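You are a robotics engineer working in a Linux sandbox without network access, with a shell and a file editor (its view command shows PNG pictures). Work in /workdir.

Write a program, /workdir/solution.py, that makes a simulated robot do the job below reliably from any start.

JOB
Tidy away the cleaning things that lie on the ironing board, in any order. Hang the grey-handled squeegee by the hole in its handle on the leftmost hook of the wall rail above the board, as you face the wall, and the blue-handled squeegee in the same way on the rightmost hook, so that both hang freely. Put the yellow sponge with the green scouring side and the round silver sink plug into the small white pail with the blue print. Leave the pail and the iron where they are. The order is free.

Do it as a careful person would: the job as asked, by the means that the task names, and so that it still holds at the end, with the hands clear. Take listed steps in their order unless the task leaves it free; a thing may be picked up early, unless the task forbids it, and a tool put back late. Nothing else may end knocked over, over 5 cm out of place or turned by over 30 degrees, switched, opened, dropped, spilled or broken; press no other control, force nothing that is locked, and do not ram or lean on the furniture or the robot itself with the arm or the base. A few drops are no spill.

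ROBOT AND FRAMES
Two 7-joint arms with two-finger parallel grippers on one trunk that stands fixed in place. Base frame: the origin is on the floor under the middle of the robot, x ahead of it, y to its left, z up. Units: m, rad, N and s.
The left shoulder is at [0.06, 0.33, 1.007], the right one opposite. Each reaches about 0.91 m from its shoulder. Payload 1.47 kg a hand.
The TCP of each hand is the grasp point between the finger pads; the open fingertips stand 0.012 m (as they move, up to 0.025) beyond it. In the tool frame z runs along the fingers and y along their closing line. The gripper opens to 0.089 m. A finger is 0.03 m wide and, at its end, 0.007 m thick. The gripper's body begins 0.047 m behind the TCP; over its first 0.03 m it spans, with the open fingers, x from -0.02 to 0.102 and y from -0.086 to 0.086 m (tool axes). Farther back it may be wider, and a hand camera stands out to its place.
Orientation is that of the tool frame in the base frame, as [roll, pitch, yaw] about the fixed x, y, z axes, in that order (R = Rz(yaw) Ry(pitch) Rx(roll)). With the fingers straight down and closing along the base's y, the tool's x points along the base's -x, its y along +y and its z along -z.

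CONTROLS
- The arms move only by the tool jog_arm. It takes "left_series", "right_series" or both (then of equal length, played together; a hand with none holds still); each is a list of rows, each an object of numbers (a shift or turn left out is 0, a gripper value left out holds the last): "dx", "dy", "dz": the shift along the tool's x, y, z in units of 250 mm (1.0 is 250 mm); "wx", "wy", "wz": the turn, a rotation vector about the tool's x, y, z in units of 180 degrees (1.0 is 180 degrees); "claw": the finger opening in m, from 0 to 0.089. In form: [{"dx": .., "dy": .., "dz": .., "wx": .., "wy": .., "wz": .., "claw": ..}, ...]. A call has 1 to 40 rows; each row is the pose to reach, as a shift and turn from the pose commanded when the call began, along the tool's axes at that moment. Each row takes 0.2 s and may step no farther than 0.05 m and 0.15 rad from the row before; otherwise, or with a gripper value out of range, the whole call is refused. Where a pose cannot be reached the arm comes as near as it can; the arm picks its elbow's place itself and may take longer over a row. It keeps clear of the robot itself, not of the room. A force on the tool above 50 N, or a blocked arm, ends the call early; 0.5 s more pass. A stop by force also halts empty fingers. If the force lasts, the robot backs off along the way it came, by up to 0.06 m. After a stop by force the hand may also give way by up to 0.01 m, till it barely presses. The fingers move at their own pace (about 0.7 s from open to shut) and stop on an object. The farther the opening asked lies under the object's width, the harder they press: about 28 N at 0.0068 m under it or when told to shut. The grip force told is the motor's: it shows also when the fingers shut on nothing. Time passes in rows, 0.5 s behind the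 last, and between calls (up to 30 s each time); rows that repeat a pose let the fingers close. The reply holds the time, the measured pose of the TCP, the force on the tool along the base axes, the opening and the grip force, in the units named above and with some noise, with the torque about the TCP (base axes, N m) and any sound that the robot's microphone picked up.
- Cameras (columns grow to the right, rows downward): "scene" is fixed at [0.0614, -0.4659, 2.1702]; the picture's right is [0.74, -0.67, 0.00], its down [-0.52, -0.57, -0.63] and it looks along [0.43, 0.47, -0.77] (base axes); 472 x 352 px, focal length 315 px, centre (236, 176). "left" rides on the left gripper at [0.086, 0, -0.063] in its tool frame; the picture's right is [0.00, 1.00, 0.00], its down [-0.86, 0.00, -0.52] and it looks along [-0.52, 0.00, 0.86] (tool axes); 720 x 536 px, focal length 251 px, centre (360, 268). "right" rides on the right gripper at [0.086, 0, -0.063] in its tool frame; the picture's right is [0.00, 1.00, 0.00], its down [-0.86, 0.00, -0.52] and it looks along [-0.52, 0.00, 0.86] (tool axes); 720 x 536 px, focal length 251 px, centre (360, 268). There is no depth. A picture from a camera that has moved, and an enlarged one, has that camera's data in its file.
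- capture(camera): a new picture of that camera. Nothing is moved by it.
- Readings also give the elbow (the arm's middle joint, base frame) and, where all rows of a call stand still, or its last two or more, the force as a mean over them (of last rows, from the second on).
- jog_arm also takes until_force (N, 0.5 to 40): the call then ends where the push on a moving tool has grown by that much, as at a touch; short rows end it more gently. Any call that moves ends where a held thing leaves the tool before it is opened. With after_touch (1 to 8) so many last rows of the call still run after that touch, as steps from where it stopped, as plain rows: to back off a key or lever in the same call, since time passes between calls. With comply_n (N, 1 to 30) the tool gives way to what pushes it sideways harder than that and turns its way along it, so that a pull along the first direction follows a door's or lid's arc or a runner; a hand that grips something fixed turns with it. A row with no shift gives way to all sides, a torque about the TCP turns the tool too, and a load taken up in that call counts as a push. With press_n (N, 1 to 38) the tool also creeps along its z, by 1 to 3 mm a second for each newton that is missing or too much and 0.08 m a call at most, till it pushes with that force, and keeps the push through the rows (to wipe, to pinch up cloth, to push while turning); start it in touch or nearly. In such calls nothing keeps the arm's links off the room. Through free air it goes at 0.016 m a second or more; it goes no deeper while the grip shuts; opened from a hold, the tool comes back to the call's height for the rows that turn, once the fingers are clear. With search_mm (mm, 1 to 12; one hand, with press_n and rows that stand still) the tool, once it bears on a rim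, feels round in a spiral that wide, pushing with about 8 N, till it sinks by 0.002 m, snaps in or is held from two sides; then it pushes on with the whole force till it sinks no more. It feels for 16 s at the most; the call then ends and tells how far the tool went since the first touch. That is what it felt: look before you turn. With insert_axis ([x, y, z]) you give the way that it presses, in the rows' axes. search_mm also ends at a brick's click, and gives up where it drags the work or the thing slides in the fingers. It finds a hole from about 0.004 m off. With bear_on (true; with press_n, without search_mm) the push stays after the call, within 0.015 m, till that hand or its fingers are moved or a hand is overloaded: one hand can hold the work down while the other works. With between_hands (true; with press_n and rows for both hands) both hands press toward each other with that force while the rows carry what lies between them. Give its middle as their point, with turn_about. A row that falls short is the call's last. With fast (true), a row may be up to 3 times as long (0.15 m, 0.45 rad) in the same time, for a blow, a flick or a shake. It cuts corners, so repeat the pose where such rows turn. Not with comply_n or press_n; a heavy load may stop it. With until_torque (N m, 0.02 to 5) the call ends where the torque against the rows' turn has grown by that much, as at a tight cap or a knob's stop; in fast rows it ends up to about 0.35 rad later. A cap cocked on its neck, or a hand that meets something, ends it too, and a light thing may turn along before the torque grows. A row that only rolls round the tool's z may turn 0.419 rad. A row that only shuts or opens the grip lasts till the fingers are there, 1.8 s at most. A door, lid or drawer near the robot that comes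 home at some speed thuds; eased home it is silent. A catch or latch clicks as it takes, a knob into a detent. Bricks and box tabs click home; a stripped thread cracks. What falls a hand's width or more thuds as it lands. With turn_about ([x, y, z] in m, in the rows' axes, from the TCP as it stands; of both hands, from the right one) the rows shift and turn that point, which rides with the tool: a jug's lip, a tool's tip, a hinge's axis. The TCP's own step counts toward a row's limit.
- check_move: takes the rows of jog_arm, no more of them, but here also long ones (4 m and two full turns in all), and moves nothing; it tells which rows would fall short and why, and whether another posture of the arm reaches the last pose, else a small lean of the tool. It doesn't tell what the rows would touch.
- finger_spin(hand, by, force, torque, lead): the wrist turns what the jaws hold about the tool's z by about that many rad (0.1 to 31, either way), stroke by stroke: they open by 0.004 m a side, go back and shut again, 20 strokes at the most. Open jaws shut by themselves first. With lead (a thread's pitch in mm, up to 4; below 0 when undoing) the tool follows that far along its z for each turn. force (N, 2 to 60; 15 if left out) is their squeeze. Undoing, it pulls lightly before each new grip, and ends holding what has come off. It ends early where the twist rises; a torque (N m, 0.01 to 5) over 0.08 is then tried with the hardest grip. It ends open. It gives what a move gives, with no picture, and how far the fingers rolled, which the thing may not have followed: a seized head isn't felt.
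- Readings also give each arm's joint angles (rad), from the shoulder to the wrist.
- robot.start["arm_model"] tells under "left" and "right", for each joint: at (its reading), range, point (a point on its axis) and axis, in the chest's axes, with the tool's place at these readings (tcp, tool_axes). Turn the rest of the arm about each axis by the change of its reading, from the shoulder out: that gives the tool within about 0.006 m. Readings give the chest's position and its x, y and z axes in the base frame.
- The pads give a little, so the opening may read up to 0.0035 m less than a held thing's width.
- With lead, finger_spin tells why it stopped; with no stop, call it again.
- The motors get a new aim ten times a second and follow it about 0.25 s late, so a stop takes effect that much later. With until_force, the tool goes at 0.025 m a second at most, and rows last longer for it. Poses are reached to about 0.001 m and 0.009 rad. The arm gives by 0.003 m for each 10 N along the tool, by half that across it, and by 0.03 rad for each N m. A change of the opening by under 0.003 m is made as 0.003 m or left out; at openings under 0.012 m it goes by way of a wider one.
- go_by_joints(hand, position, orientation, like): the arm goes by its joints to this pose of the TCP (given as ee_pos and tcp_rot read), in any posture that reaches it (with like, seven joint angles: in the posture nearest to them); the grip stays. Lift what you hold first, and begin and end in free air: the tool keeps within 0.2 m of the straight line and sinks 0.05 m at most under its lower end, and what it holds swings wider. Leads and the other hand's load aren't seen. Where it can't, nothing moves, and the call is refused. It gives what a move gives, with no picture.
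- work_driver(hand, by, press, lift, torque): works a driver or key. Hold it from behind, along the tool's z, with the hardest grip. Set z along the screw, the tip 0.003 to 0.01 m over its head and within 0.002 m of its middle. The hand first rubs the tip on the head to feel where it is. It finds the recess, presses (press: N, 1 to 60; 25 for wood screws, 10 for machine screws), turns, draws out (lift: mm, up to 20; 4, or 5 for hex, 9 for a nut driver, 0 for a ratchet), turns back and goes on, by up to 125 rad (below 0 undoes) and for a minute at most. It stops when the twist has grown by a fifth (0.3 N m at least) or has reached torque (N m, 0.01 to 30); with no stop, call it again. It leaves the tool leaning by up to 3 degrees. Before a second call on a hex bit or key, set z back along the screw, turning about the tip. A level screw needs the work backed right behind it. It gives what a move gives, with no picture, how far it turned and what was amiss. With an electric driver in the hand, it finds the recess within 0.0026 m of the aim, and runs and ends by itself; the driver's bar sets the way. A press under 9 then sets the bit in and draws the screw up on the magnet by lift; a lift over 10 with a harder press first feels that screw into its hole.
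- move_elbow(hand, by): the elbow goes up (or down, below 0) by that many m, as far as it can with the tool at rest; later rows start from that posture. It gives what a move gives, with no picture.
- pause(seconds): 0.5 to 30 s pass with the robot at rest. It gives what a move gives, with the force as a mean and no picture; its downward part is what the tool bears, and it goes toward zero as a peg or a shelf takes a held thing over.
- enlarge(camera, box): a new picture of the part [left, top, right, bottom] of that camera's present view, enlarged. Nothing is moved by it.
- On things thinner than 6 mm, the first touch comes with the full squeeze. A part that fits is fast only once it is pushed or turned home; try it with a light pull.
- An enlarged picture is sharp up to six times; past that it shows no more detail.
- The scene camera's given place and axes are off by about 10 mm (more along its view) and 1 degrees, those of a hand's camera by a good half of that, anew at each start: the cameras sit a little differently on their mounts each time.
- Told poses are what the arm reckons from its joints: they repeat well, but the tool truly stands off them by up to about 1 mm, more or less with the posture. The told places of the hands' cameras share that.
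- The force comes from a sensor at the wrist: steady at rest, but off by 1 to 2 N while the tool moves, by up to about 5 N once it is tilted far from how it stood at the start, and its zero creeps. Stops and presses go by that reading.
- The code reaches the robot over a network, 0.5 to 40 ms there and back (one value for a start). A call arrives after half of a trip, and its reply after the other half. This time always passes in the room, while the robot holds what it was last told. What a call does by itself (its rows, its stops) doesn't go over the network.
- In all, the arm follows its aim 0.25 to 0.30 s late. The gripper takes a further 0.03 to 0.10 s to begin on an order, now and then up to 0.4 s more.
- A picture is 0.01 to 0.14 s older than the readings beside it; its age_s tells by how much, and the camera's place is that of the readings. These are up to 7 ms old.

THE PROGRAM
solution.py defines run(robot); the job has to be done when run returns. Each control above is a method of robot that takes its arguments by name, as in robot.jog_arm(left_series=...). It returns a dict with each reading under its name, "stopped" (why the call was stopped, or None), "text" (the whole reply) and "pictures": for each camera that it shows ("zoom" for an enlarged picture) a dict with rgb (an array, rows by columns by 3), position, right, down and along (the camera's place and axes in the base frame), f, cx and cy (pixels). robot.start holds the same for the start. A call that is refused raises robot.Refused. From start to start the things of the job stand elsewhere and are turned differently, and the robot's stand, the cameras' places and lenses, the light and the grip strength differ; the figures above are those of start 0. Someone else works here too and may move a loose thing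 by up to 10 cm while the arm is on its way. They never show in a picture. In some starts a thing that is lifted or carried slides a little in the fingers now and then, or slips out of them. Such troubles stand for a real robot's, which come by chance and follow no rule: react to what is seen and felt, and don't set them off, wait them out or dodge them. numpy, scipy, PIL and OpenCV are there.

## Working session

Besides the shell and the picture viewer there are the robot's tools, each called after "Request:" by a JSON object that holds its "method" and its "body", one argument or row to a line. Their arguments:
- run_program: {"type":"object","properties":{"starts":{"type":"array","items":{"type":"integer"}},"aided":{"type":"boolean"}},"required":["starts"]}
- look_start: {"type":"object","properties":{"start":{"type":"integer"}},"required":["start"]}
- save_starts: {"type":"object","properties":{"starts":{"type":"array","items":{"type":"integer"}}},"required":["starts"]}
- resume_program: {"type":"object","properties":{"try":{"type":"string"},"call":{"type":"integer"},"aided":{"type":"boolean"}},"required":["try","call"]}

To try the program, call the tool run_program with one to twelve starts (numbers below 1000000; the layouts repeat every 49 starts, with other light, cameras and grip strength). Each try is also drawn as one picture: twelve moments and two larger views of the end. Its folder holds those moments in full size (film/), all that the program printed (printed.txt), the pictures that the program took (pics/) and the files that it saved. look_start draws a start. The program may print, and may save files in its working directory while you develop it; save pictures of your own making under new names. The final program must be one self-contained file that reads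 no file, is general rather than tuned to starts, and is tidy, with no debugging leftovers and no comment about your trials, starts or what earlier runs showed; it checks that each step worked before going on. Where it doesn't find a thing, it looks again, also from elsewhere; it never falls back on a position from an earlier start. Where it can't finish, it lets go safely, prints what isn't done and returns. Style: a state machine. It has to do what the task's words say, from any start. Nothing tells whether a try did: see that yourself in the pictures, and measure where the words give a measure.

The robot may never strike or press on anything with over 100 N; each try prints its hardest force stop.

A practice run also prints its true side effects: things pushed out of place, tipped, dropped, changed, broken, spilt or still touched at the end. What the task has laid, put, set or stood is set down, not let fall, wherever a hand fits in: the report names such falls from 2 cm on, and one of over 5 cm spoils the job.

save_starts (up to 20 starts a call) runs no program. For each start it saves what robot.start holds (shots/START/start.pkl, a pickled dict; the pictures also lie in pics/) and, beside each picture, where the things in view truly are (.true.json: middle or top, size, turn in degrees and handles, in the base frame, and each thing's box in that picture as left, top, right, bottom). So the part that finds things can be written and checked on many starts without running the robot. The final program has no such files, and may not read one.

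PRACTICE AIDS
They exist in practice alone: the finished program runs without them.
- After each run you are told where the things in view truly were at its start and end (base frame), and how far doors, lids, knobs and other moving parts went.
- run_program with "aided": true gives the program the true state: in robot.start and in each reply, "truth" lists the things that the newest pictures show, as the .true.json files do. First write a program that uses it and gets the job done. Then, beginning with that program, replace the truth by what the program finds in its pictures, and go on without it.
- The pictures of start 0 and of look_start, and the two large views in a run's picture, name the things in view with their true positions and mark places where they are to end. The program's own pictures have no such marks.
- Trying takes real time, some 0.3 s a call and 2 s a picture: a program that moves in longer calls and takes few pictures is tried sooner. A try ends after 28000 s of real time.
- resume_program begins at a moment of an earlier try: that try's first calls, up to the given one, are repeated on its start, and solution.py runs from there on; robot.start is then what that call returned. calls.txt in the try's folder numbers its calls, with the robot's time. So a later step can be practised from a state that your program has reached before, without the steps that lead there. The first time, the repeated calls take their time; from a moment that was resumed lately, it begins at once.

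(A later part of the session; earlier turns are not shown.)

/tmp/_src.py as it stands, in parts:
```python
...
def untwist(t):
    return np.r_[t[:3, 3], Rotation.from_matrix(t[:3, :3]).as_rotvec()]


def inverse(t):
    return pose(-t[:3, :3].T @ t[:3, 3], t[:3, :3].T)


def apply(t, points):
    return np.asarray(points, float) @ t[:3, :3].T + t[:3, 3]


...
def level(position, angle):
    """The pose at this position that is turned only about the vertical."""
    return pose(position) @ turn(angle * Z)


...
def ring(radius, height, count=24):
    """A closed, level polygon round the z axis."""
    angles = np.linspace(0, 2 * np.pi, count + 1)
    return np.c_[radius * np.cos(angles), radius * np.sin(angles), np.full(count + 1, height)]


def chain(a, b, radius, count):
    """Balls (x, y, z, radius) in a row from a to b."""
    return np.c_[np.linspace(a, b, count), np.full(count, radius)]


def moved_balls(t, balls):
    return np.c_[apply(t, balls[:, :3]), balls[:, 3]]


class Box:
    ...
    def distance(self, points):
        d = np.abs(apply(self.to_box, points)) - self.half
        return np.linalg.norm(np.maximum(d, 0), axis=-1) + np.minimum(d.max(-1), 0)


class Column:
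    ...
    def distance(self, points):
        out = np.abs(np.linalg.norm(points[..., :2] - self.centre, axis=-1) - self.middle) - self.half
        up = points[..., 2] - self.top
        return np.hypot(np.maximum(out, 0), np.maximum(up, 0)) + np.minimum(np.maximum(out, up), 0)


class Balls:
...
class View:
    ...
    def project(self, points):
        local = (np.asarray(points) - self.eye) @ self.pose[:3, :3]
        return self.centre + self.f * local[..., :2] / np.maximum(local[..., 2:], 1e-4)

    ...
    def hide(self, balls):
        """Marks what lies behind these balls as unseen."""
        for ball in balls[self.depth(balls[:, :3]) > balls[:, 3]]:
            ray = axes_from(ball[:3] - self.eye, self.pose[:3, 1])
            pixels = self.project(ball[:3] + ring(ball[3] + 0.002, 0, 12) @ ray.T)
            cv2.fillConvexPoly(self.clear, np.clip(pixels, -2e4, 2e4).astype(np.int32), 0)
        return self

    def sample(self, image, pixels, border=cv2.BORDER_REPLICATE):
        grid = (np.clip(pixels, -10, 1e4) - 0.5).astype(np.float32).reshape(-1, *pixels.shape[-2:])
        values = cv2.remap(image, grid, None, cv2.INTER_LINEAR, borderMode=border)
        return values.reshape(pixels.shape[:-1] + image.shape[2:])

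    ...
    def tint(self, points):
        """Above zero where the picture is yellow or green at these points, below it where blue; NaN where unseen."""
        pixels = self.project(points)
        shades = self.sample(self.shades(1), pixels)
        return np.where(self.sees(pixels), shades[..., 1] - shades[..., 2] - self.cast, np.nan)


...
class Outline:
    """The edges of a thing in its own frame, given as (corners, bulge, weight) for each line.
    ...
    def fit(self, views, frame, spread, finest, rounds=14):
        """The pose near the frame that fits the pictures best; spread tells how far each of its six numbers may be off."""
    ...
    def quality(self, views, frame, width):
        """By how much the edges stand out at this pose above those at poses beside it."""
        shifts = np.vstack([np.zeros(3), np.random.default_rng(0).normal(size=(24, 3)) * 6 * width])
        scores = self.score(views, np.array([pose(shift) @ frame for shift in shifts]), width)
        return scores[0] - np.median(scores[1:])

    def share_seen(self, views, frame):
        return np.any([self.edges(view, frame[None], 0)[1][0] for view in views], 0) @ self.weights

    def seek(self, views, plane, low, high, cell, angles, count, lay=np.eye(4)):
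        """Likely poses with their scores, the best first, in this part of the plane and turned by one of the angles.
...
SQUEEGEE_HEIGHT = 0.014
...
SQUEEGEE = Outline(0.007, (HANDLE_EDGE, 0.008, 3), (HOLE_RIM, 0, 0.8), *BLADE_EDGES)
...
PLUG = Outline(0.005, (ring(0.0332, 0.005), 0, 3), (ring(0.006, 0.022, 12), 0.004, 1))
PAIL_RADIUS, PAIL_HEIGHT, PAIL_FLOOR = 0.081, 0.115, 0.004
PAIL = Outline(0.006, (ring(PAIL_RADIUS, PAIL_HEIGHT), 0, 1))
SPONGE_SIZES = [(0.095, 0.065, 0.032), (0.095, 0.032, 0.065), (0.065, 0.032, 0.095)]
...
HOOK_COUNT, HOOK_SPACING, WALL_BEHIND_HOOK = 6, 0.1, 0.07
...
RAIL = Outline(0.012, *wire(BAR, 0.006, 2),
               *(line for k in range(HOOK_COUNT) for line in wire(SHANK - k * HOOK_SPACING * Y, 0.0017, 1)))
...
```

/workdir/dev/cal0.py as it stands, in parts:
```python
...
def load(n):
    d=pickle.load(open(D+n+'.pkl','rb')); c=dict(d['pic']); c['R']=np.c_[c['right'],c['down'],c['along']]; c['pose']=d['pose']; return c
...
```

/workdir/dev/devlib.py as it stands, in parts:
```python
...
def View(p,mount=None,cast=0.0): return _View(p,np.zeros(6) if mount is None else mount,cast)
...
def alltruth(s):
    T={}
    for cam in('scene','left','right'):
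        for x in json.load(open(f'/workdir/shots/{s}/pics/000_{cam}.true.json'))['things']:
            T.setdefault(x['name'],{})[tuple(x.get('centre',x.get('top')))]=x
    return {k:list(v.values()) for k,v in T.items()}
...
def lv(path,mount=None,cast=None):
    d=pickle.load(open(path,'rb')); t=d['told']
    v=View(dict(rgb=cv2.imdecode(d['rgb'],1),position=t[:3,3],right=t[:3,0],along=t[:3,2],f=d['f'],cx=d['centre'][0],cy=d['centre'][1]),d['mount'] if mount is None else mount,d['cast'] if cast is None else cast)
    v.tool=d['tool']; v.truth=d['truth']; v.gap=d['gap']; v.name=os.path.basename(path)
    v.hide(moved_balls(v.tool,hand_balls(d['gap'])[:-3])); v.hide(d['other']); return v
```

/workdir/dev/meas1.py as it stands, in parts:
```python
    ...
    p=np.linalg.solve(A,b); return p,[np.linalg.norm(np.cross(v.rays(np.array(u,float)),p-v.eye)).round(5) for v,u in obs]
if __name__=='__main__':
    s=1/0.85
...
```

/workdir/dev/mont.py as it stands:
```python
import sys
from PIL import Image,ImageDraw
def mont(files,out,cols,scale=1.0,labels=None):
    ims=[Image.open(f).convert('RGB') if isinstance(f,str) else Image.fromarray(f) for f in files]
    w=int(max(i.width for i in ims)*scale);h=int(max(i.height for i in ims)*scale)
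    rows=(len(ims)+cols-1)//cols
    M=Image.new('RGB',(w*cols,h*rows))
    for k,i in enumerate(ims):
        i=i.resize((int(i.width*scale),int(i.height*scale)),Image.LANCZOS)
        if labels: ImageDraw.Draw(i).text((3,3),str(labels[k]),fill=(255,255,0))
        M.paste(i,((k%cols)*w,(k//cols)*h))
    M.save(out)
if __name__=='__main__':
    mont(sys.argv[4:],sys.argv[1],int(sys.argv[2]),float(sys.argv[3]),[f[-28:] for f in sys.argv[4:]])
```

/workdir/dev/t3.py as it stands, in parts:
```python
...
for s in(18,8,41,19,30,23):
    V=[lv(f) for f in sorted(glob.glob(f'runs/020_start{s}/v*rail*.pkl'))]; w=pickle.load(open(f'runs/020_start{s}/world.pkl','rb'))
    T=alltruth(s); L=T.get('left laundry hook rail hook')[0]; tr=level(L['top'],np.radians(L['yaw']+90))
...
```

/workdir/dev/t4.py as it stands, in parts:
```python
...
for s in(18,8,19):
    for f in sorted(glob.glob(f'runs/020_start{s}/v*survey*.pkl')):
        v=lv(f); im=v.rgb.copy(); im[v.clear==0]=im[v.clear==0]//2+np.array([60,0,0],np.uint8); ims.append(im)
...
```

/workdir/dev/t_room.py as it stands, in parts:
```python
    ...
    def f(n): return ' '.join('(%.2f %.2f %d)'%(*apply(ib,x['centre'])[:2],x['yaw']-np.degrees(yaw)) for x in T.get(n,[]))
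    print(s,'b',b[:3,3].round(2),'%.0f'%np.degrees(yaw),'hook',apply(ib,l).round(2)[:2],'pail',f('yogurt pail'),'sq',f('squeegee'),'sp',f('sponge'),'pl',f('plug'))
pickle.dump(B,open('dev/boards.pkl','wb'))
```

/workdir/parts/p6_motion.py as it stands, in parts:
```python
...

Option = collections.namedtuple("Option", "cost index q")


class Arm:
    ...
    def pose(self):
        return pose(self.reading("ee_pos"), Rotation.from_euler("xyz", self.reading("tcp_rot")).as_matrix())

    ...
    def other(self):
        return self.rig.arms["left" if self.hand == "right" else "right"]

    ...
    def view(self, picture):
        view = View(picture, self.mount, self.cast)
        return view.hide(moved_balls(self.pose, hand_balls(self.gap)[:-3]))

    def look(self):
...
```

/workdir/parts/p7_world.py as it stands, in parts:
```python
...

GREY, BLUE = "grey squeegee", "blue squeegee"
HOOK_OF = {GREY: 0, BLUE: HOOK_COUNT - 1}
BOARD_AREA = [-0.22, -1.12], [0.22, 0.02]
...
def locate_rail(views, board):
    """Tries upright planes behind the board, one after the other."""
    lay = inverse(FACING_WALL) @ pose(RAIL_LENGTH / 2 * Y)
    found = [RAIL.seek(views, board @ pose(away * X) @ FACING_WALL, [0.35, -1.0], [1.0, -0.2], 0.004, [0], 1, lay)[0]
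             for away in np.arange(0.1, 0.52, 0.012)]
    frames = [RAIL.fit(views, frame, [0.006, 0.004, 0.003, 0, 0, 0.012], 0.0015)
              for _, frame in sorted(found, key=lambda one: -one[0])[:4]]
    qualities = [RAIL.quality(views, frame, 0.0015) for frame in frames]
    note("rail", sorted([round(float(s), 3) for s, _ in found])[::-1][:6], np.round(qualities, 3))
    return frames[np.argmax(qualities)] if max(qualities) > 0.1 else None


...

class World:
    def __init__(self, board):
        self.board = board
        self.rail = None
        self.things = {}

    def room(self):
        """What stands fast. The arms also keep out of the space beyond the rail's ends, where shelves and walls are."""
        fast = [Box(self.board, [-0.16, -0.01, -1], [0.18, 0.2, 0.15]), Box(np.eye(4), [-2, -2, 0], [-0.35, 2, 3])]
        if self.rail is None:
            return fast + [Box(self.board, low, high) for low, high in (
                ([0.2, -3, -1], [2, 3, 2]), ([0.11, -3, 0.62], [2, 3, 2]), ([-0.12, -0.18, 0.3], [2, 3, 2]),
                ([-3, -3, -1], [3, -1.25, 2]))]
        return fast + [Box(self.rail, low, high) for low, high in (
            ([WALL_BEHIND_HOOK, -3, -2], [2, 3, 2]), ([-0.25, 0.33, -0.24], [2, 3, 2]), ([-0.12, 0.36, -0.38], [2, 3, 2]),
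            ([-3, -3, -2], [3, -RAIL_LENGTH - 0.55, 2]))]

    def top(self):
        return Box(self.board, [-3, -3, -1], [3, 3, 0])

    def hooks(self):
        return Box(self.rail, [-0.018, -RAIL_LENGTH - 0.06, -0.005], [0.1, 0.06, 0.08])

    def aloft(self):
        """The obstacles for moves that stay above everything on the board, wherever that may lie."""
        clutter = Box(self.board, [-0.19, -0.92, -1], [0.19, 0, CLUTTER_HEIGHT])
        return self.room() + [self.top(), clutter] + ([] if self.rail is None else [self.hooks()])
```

View /workdir/view/a.png

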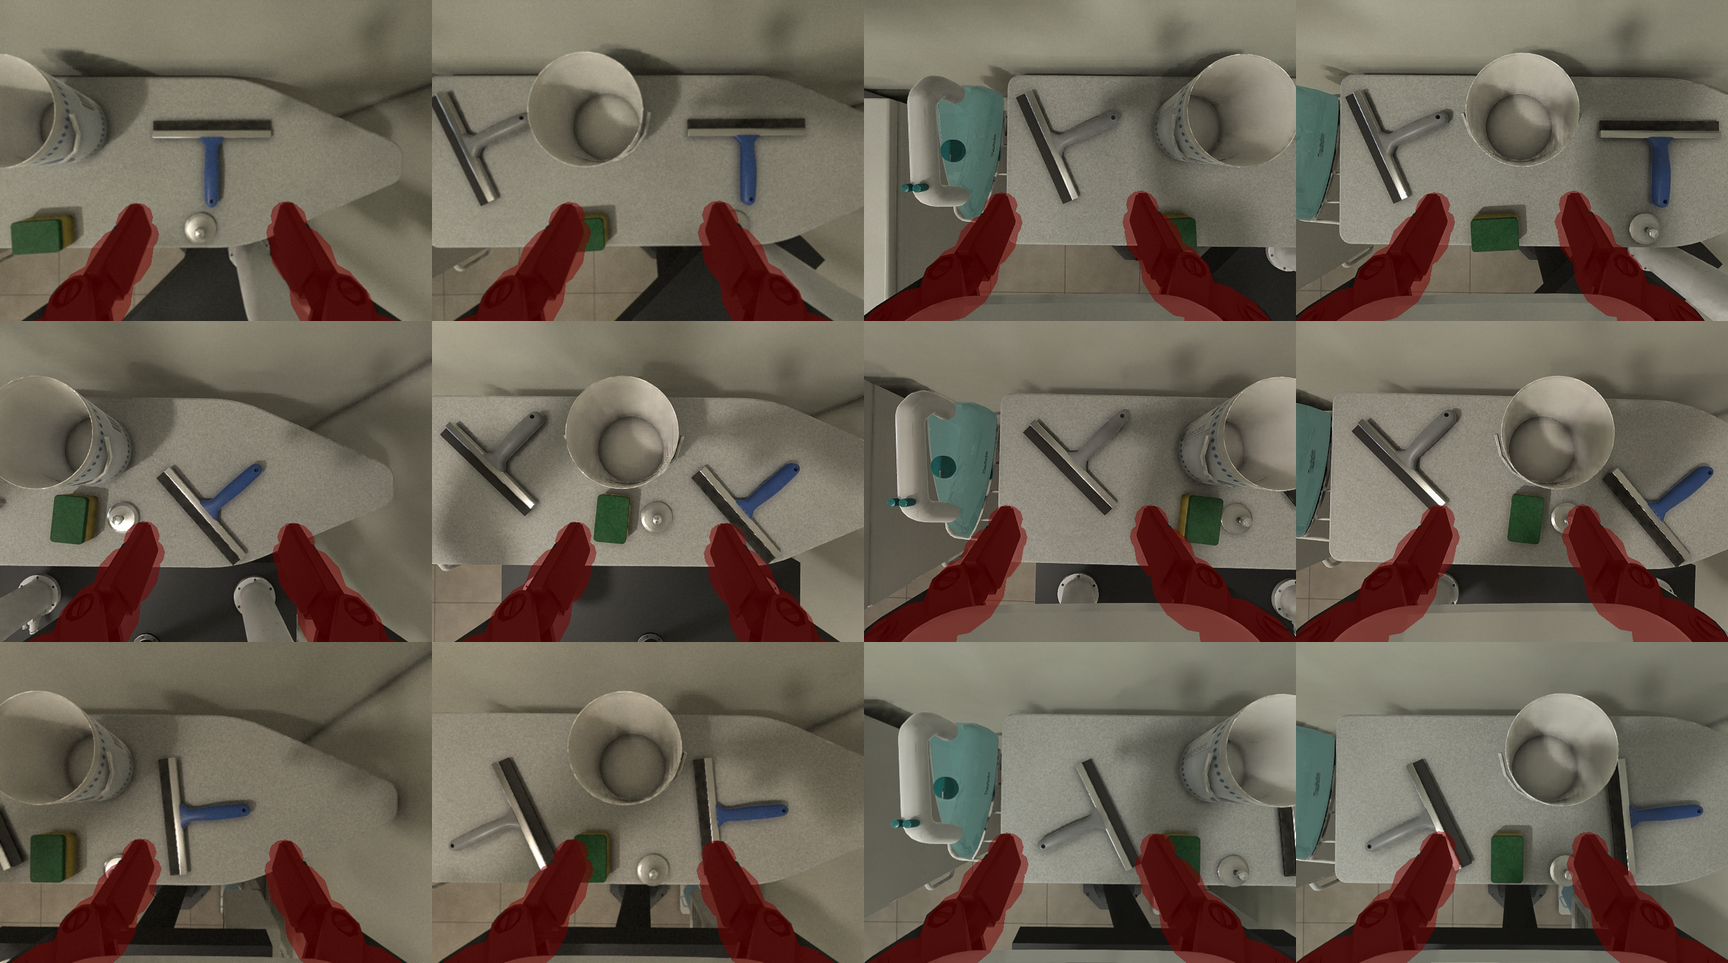

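```bash
cd /workdir && python - <<'E'
p='parts/p6_motion.py'; s=open(p).read()
s=s.replace("""        view = View(picture, self.mount, self.cast)
""","""        view = View(picture, self.mount, self.cast)
        view.clear[int(view.centre[1] + BODY_IN_VIEW * view.f):] = 0
""")
s=s.replace('Option = collections.namedtuple("Option", "cost index q")','Option = collections.namedtuple("Option", "cost index q")\nBODY_IN_VIEW = 0.8')
open(p,'w').write(s)
p='dev/devlib.py'; s=open(p).read()
s=s.replace("v.hide(d['other']); return v","v.hide(d['other']); v.clear[int(v.centre[1]+0.8*v.f):]=0; return v")
open(p,'w').write(s)

p='parts/p7_world.py'; s=open(p).read()
s=s.replace("""    qualities = [RAIL.quality(views, frame, 0.0015) for frame in frames]
""","""    frames += [frame @ pose(side * HOOK_SPACING * Y) for frame in frames for side in (1, -1)]
    qualities = [RAIL.quality(views, frame, 0.0015) for frame in frames]
""")
s=s.replace("class World:",'''Shape = collections.namedtuple("Shape", "outline lay balls marks angles")
SQUEEGEE_BALLS = np.vstack([chain([0, 0, 0], [-0.12, 0, -0.002], 0.015, 8),
                            chain([-0.149, -0.11, -0.006], [-0.149, 0.11, -0.006], 0.02, 10)])
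SQUEEGEE_SHAPE = Shape(SQUEEGEE, pose(SQUEEGEE_HEIGHT * Z), SQUEEGEE_BALLS,
                       np.linspace([-0.02, 0, 0.009], [-0.1, 0, 0.007], 9), np.radians(np.arange(0, 360, 4)))
PAIL_SHAPE = Shape(PAIL, np.eye(4), np.array([[0, 0, 0, PAIL_RADIUS - 0.01]]), ring(0.07, PAIL_HEIGHT, 8), [0])
PLUG_SHAPE = Shape(PLUG, np.eye(4), np.c_[ring(0.021, 0.013, 8), np.full(9, 0.013)], ring(0.02, 0.01, 8), [0])


def sponge_shape(size):
    corners = np.array([[1, 1, 2], [-1, 1, 2], [-1, -1, 2], [1, -1, 2], [1, 1, 2]]) * size / 2
    spots = [np.linspace(0.016 - side / 2, side / 2 - 0.016, int(side / 0.02)) for side in size]
    balls = np.array([[x, y, z + size[2] / 2, 0.018] for x, y, z in itertools.product(*spots)])
    return Shape(Outline(0.005, (corners - 0.002 * Z, 0, 1)), np.eye(4), balls, corners * [0.7, 0.6, 1],
                 np.radians(np.arange(0, 180, 5)))


class Thing:
    """A loose thing, with the shapes that it may lie in and the range of its tint."""

    def __init__(self, name, shapes, tints, least_quality):
        self.name, self.shapes, self.tints, self.least_quality = name, shapes, tints, least_quality
        self.shape, self.frame = shapes[0], None

    def balls(self):
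        return moved_balls(self.frame, self.shape.balls)

    def rate(self, views, shape, frame, others):
        """The fitted pose and its quality, which is zero where the colour is wrong or another thing is in the way."""
        frame = shape.outline.fit(views, frame, [0.004, 0.004, 0, 0, 0, 0.04 * (len(shape.angles) > 1)], 0.0012, 9)
        tints = np.array([view.tint(apply(frame, shape.marks)) for view in views])
        tints = tints[~np.isnan(tints)]
        coloured = len(tints) >= 3 and np.mean((tints > self.tints[0]) & (tints < self.tints[1])) > 0.7
        balls = moved_balls(frame, shape.balls)
        apart = all((other.distance(balls[:, :3]) - balls[:, 3]).min() > -0.018 for other in others)
        return shape.outline.quality(views, frame, 0.0012) * (coloured and apart), shape, frame

    def find(self, views, board, others):
        """Looks where the thing was, then all over the board."""
        if self.frame is not None:
            best = self.rate(views, self.shape, self.frame, others)
            if best[0] < self.least_quality and self.shape.outline.share_seen(views, self.frame) < 0.7:
                return False
        if self.frame is None or best[0] < 1.5 * self.least_quality:
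            best = max((self.rate(views, shape, frame, others) for shape in self.shapes for _, frame in
                        shape.outline.seek(views, board, *BOARD_AREA, 0.004, shape.angles, 8, shape.lay)),
                       key=lambda rated: rated[0])
        self.quality = best[0]
        if best[0] >= self.least_quality:
            _, self.shape, self.frame = best
        return best[0] >= self.least_quality


class World:''')
open(p,'w').write(s)
E
cat > dev/t5.py <<'E'
from devlib import *
def mk():
    return [Thing('pail',[PAIL_SHAPE],(-9,9),0.0),Thing(BLUE,[SQUEEGEE_SHAPE],(-9,-0.25),0.),Thing(GREY,[SQUEEGEE_SHAPE],(-0.25,0.25),0.),
      Thing('sponge',[sponge_shape(np.array(z)) for z in SPONGE_SIZES],(0.3,9),0.),Thing('plug',[PLUG_SHAPE],(-0.25,0.3),0.)]
def truth_frames(T):
    out={}
    out['pail']=[level([*x['centre'][:2],.879],0) for x in T.get('yogurt pail',[])]
    out['plug']=[level([*x['centre'][:2],.879],0) for x in T.get('plug',[])]
    out['sponge']=[level([*x['centre'][:2],.879],np.radians(x['yaw'])) for x in T.get('sponge',[])]
    out[GREY]=out[BLUE]=[level([*x['centre'][:2],.893],np.radians(x['yaw']-90))@pose([0.0765,0,0]) for x in T.get('squeegee',[])]
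    return out
def err(th,TF):
    if th.frame is None or not TF[th.name]: return '--'
    e=min((untwist(inverse(t)@th.frame) for t in TF[th.name]),key=lambda e:np.linalg.norm(e[:2]))
    a=np.degrees(e[5]); a=(a+90)%180-90 if th.name=='sponge' else a
    return '%s q%.2f (%.0f %.0f %.0f)%s'%(th.name[:4],th.quality,e[0]*1e3,e[1]*1e3,a if 's' in th.name else 0,'' if th.shape is th.shapes[0] else 'SHAPE')
if __name__=='__main__':
  for s in(18,8,41,19,30,23):
    V=[lv(f) for f in sorted(glob.glob(f'runs/020_start{s}/v*survey*.pkl'))]; w=pickle.load(open(f'runs/020_start{s}/world.pkl','rb')); TF=truth_frames(alltruth(s))
    for vs in [V]+[[v] for v in V]:
        th=mk(); others=[]; t=time.time()
        for x in th:
            if x.find(vs,w['board'],others) and x.quality>0.1: others.append(Balls(x.balls()))
        print(s,len(vs),' | '.join(err(x,TF) for x in th),'%.1fs'%(time.time()-t))
E
python dev/t5.py
```

```text
18 4 pail q0.34 (0 -1 0) | blue q0.29 (2 -2 -0) | grey q0.31 (1 1 0) | spon q0.00 (0 -1 0) | plug q0.26 (1 1 0) 5.8s
18 1 pail q0.21 (2 1 0) | blue q0.31 (1 -0 -0) | grey q0.03 (207 -137 -124) | spon q0.00 (2 -1 0) | plug q0.20 (1 -0 0) 1.8s
18 1 pail q0.39 (1 -1 0) | blue q0.34 (1 -2 0) | grey q0.29 (0 2 1) | spon q0.00 (-267 -266 -3) | plug q0.14 (46 147 0) 1.7s
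18 1 pail q0.35 (-1 -1 0) | blue q0.00 (2 -1 -0) | grey q0.36 (2 -1 -0) | spon q0.00 (-95 -2 -3) | plug q0.06 (435 -1 0) 1.8s
18 1 pail q0.33 (0 -1 0) | blue q0.35 (3 -1 0) | grey q0.32 (2 2 1) | spon q0.44 (-0 -1 -1) | plug q0.31 (1 2 0) 2.2s
8 4 pail q0.35 (1 -1 0) | blue q0.32 (2 0 -1) | grey q0.34 (2 1 0) | spon q0.00 (1 -0 -0) | plug q0.27 (0 0 0) 7.1s
8 1 pail q0.25 (0 -1 0) | blue q0.42 (2 -0 -0) | grey q0.00 (2 -0 -0) | spon q0.00 (1 0 -0) | plug q0.21 (4 -5 0) 1.6s
8 1 pail q0.39 (-1 0 0) | blue q0.38 (2 2 -0) | grey q0.30 (3 -0 0) | spon q0.42 (1 -0 -0) | plug q0.27 (-0 0 0) 1.7s
8 1 pail q0.25 (2 -0 0) | blue q0.00 (2 -1 -0) | grey q0.41 (2 -1 -0) | spon q0.00 (0 1 -0) | plug q0.30 (0 1 0) 1.7s
8 1 pail q0.40 (1 -1 0) | blue q0.33 (1 0 -1) | grey q0.36 (2 1 0) | spon q0.46 (1 -0 -1) | plug q0.07 (109 300 0) 2.0s
41 4 pail q0.37 (-0 -1 0) | blue q0.35 (2 -1 0) | grey q0.25 (2 -0 0) | spon q0.00 (0 1 -0) | plug q0.25 (-0 -1 0) 7.0s
41 1 pail q0.30 (-1 -1 0) | blue q0.37 (2 -1 -0) | grey q0.00 (2 -1 -0) | spon q0.00 (235 280 -56) | plug q0.21 (1 -4 0) 2.2s
41 1 pail q0.36 (-0 -1 0) | blue q0.39 (1 -1 -0) | grey q0.23 (-0 -2 -0) | spon q0.00 (4 2 0) | plug q0.12 (25 118 0) 1.9s
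41 1 pail q0.24 (0 -2 0) | blue q0.00 (2 -0 0) | grey q0.36 (2 -0 0) | spon q0.36 (1 1 -1) | plug q0.12 (445 107 0) 1.8s
41 1 pail q0.40 (-0 -1 0) | blue q0.34 (2 -0 0) | grey q0.25 (2 -6 0) | spon q0.00 (-140 -58 -78) | plug q0.28 (-0 -0 0) 1.7s
19 4 pail q0.33 (1 0 0) | blue q0.29 (1 -0 0) | grey q0.23 (2 -0 0) | spon q0.40 (-0 1 -0) | plug q0.29 (-0 1 0) 7.1s
19 1 pail q0.29 (1 4 0) | blue q0.37 (1 0 1) | grey q0.00 (1 0 1) | spon q0.21 (15 -76 -0)SHAPE | plug q0.12 (2 161 0) 1.7s
19 1 pail q0.38 (2 0 0) | blue q0.27 (0 -0 -1) | grey q0.22 (5 -1 -0) | spon q0.00 (-20 -99 88) | plug q0.32 (-1 1 0) 2.5s
19 1 pail q0.25 (-0 -1 0) | blue q0.00 (2 -1 0) | grey q0.39 (2 -1 0) | spon q0.00 (-19 -79 88) | plug q0.30 (-0 1 0) 1.7s
19 1 pail q0.40 (0 -1 0) | blue q0.25 (0 -1 -0) | grey q0.21 (4 -1 -0) | spon q0.48 (1 0 -0) | plug q0.25 (-0 2 0) 2.3s
30 4 pail q0.39 (0 -0 0) | blue q0.35 (1 0 1) | grey q0.30 (2 1 -0) | spon q0.00 (-231 66 9) | plug q0.24 (-0 -1 0) 6.7s
30 1 pail q0.37 (1 2 0) | blue q0.32 (1 0 0) | grey q0.00 (1 0 0) | spon q0.00 (-240 65 9) | plug q0.12 (-99 -204 0) 1.8s
30 1 pail q0.46 (1 -0 0) | blue q0.37 (1 1 1) | grey q0.36 (3 -2 -0) | spon q0.00 (-143 78 9) | plug q0.31 (-1 -0 0) 1.7s
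30 1 pail q0.21 (2 -2 0) | blue q0.00 (2 1 -0) | grey q0.39 (2 1 -0) | spon q0.00 (-0 -0 1) | plug q0.26 (0 -2 0) 1.7s
30 1 pail q0.44 (1 -2 0) | blue q0.37 (1 0 1) | grey q0.35 (2 1 0) | spon q0.46 (-0 -1 -1) | plug q0.06 (307 132 0) 1.6s
23 4 pail q0.35 (1 0 0) | blue q0.33 (2 -2 0) | grey q0.34 (1 -1 1) | spon q0.00 (0 -0 -0) | plug q0.30 (-0 1 0) 5.8s
23 1 pail q0.17 (-0 1 0) | blue q0.39 (3 -1 0) | grey q0.22 (-36 -279 154) | spon q0.00 (1 -2 0) | plug q0.17 (-76 -69 0) 1.7s
23 1 pail q0.37 (0 1 0) | blue q0.38 (2 -2 0) | grey q0.36 (1 -1 1) | spon q0.41 (0 -0 -1) | plug q0.31 (-0 1 0) 2.0s
23 1 pail q0.37 (1 1 0) | blue q0.00 (1 -0 0) | grey q0.35 (1 -0 0) | spon q0.00 (0 1 -0) | plug q0.30 (-0 1 0) 2.4s
23 1 pail q0.37 (-0 -0 0) | blue q0.35 (2 -0 0) | grey q0.34 (1 0 1) | spon q0.47 (0 -1 -0) | plug q0.15 (311 571 0) 1.9s
```

```bash
cd /workdir && cat > dev/t6.py <<'E'
from t5 import *
for s in(18,8,41,19,30,23):
    V=[lv(f) for f in sorted(glob.glob(f'runs/020_start{s}/v*survey*.pkl'))]; TF=truth_frames(alltruth(s)); sh=sponge_shape(np.array(SPONGE_SIZES[0]))
    for v in V:
        p=apply(TF['sponge'][0],sh.marks); 
        print(s,round(v.cast,2),v.tint(p).round(2),v.sample(v.rgb,v.project(p))[0],[np.nanmedian(v.tint(apply(f,SQUEEGEE_SHAPE.marks))).round(2) for f in TF[GREY]],np.nanmedian(v.tint(apply(TF['plug'][0],PLUG_SHAPE.marks))).round(2))
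E
python dev/t6.py 2>/dev/null | sed 's/np.float[0-9]*//g'
```

```text
18 0.12 [0.25 0.22 0.25 0.22 0.25] [51 78 50] [(nan), (-0.44)] 0.01
18 0.12 [ nan 0.3  0.34  nan  nan] [26 24 20] [(-0.03), (-0.45)] 0.01
18 0.1 [ nan 0.3  0.36  nan  nan] [24 24 20] [(-0.03), (nan)] nan
18 0.1 [0.36 0.32 0.37 0.31 0.36] [32 63 35] [(-0.03), (-0.44)] -0.01
8 0.1 [0.29 0.25 0.3  0.27 0.29] [46 75 47] [(nan), (-0.46)] -0.02
8 0.1 [0.36 0.32 0.35 0.32 0.36] [41 75 42] [(-0.02), (-0.47)] 0.01
8 0.1 [0.34 0.29 0.3  0.28 0.34] [25 47 26] [(-0.03), (nan)] 0.01
8 0.1 [0.36 0.33 0.38 0.31 0.36] [35 66 37] [(-0.03), (-0.46)] 0.03
41 0.13 [nan nan nan nan nan] [167 158 140] [(nan), (-0.47)] -0.01
41 0.13 [0.29 0.24 0.24 0.24 0.29] [53 81 49] [(-0.03), (-0.43)] nan
41 0.12 [0.37 0.33 0.34 0.3  0.37] [43 78 43] [(-0.02), (nan)] nan
41 0.12 [ nan 0.27 0.3   nan  nan] [25 25 20] [(-0.02), (-0.43)] 0.01
19 0.13 [0.32 0.26 0.26 0.28 0.32] [33 48 26] [(nan), (-0.46)] -0.04
19 0.13 [ nan  nan 0.35 0.33  nan] [24 46 22] [(-0.03), (-0.47)] 0.01
19 0.08 [0.37  nan  nan 0.31 0.37] [24 46 25] [(-0.03), (nan)] 0.03
19 0.08 [0.37 0.32 0.37 0.32 0.37] [35 69 40] [(-0.03), (-0.43)] 0.04
30 0.11 [0.27 0.29 0.3  0.26 0.27] [43 67 42] [(nan), (-0.45)] -0.11
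30 0.11 [ nan 0.33 0.36 0.31  nan] [39 72 39] [(-0.01), (-0.46)] 0.01
30 0.14 [0.34 0.26 0.29 0.31 0.34] [41 66 37] [(-0.03), (nan)] 0.02
30 0.14 [0.37 0.33 0.38 0.32 0.37] [28 52 26] [(-0.03), (-0.4)] 0.04
23 0.1 [0.3  0.29 0.29 0.25 0.3 ] [46 75 47] [(nan), (-0.45)] nan
23 0.1 [0.35 0.32 0.37 0.31 0.35] [35 65 36] [(-0.03), (-0.44)] 0.01
23 0.12 [0.29 0.27 0.31 0.27 0.29] [43 70 42] [(-0.03), (nan)] 0.02
23 0.12 [0.38 0.31 0.37 0.34 0.38] [23 45 23] [(-0.03), (-0.43)] nan
```

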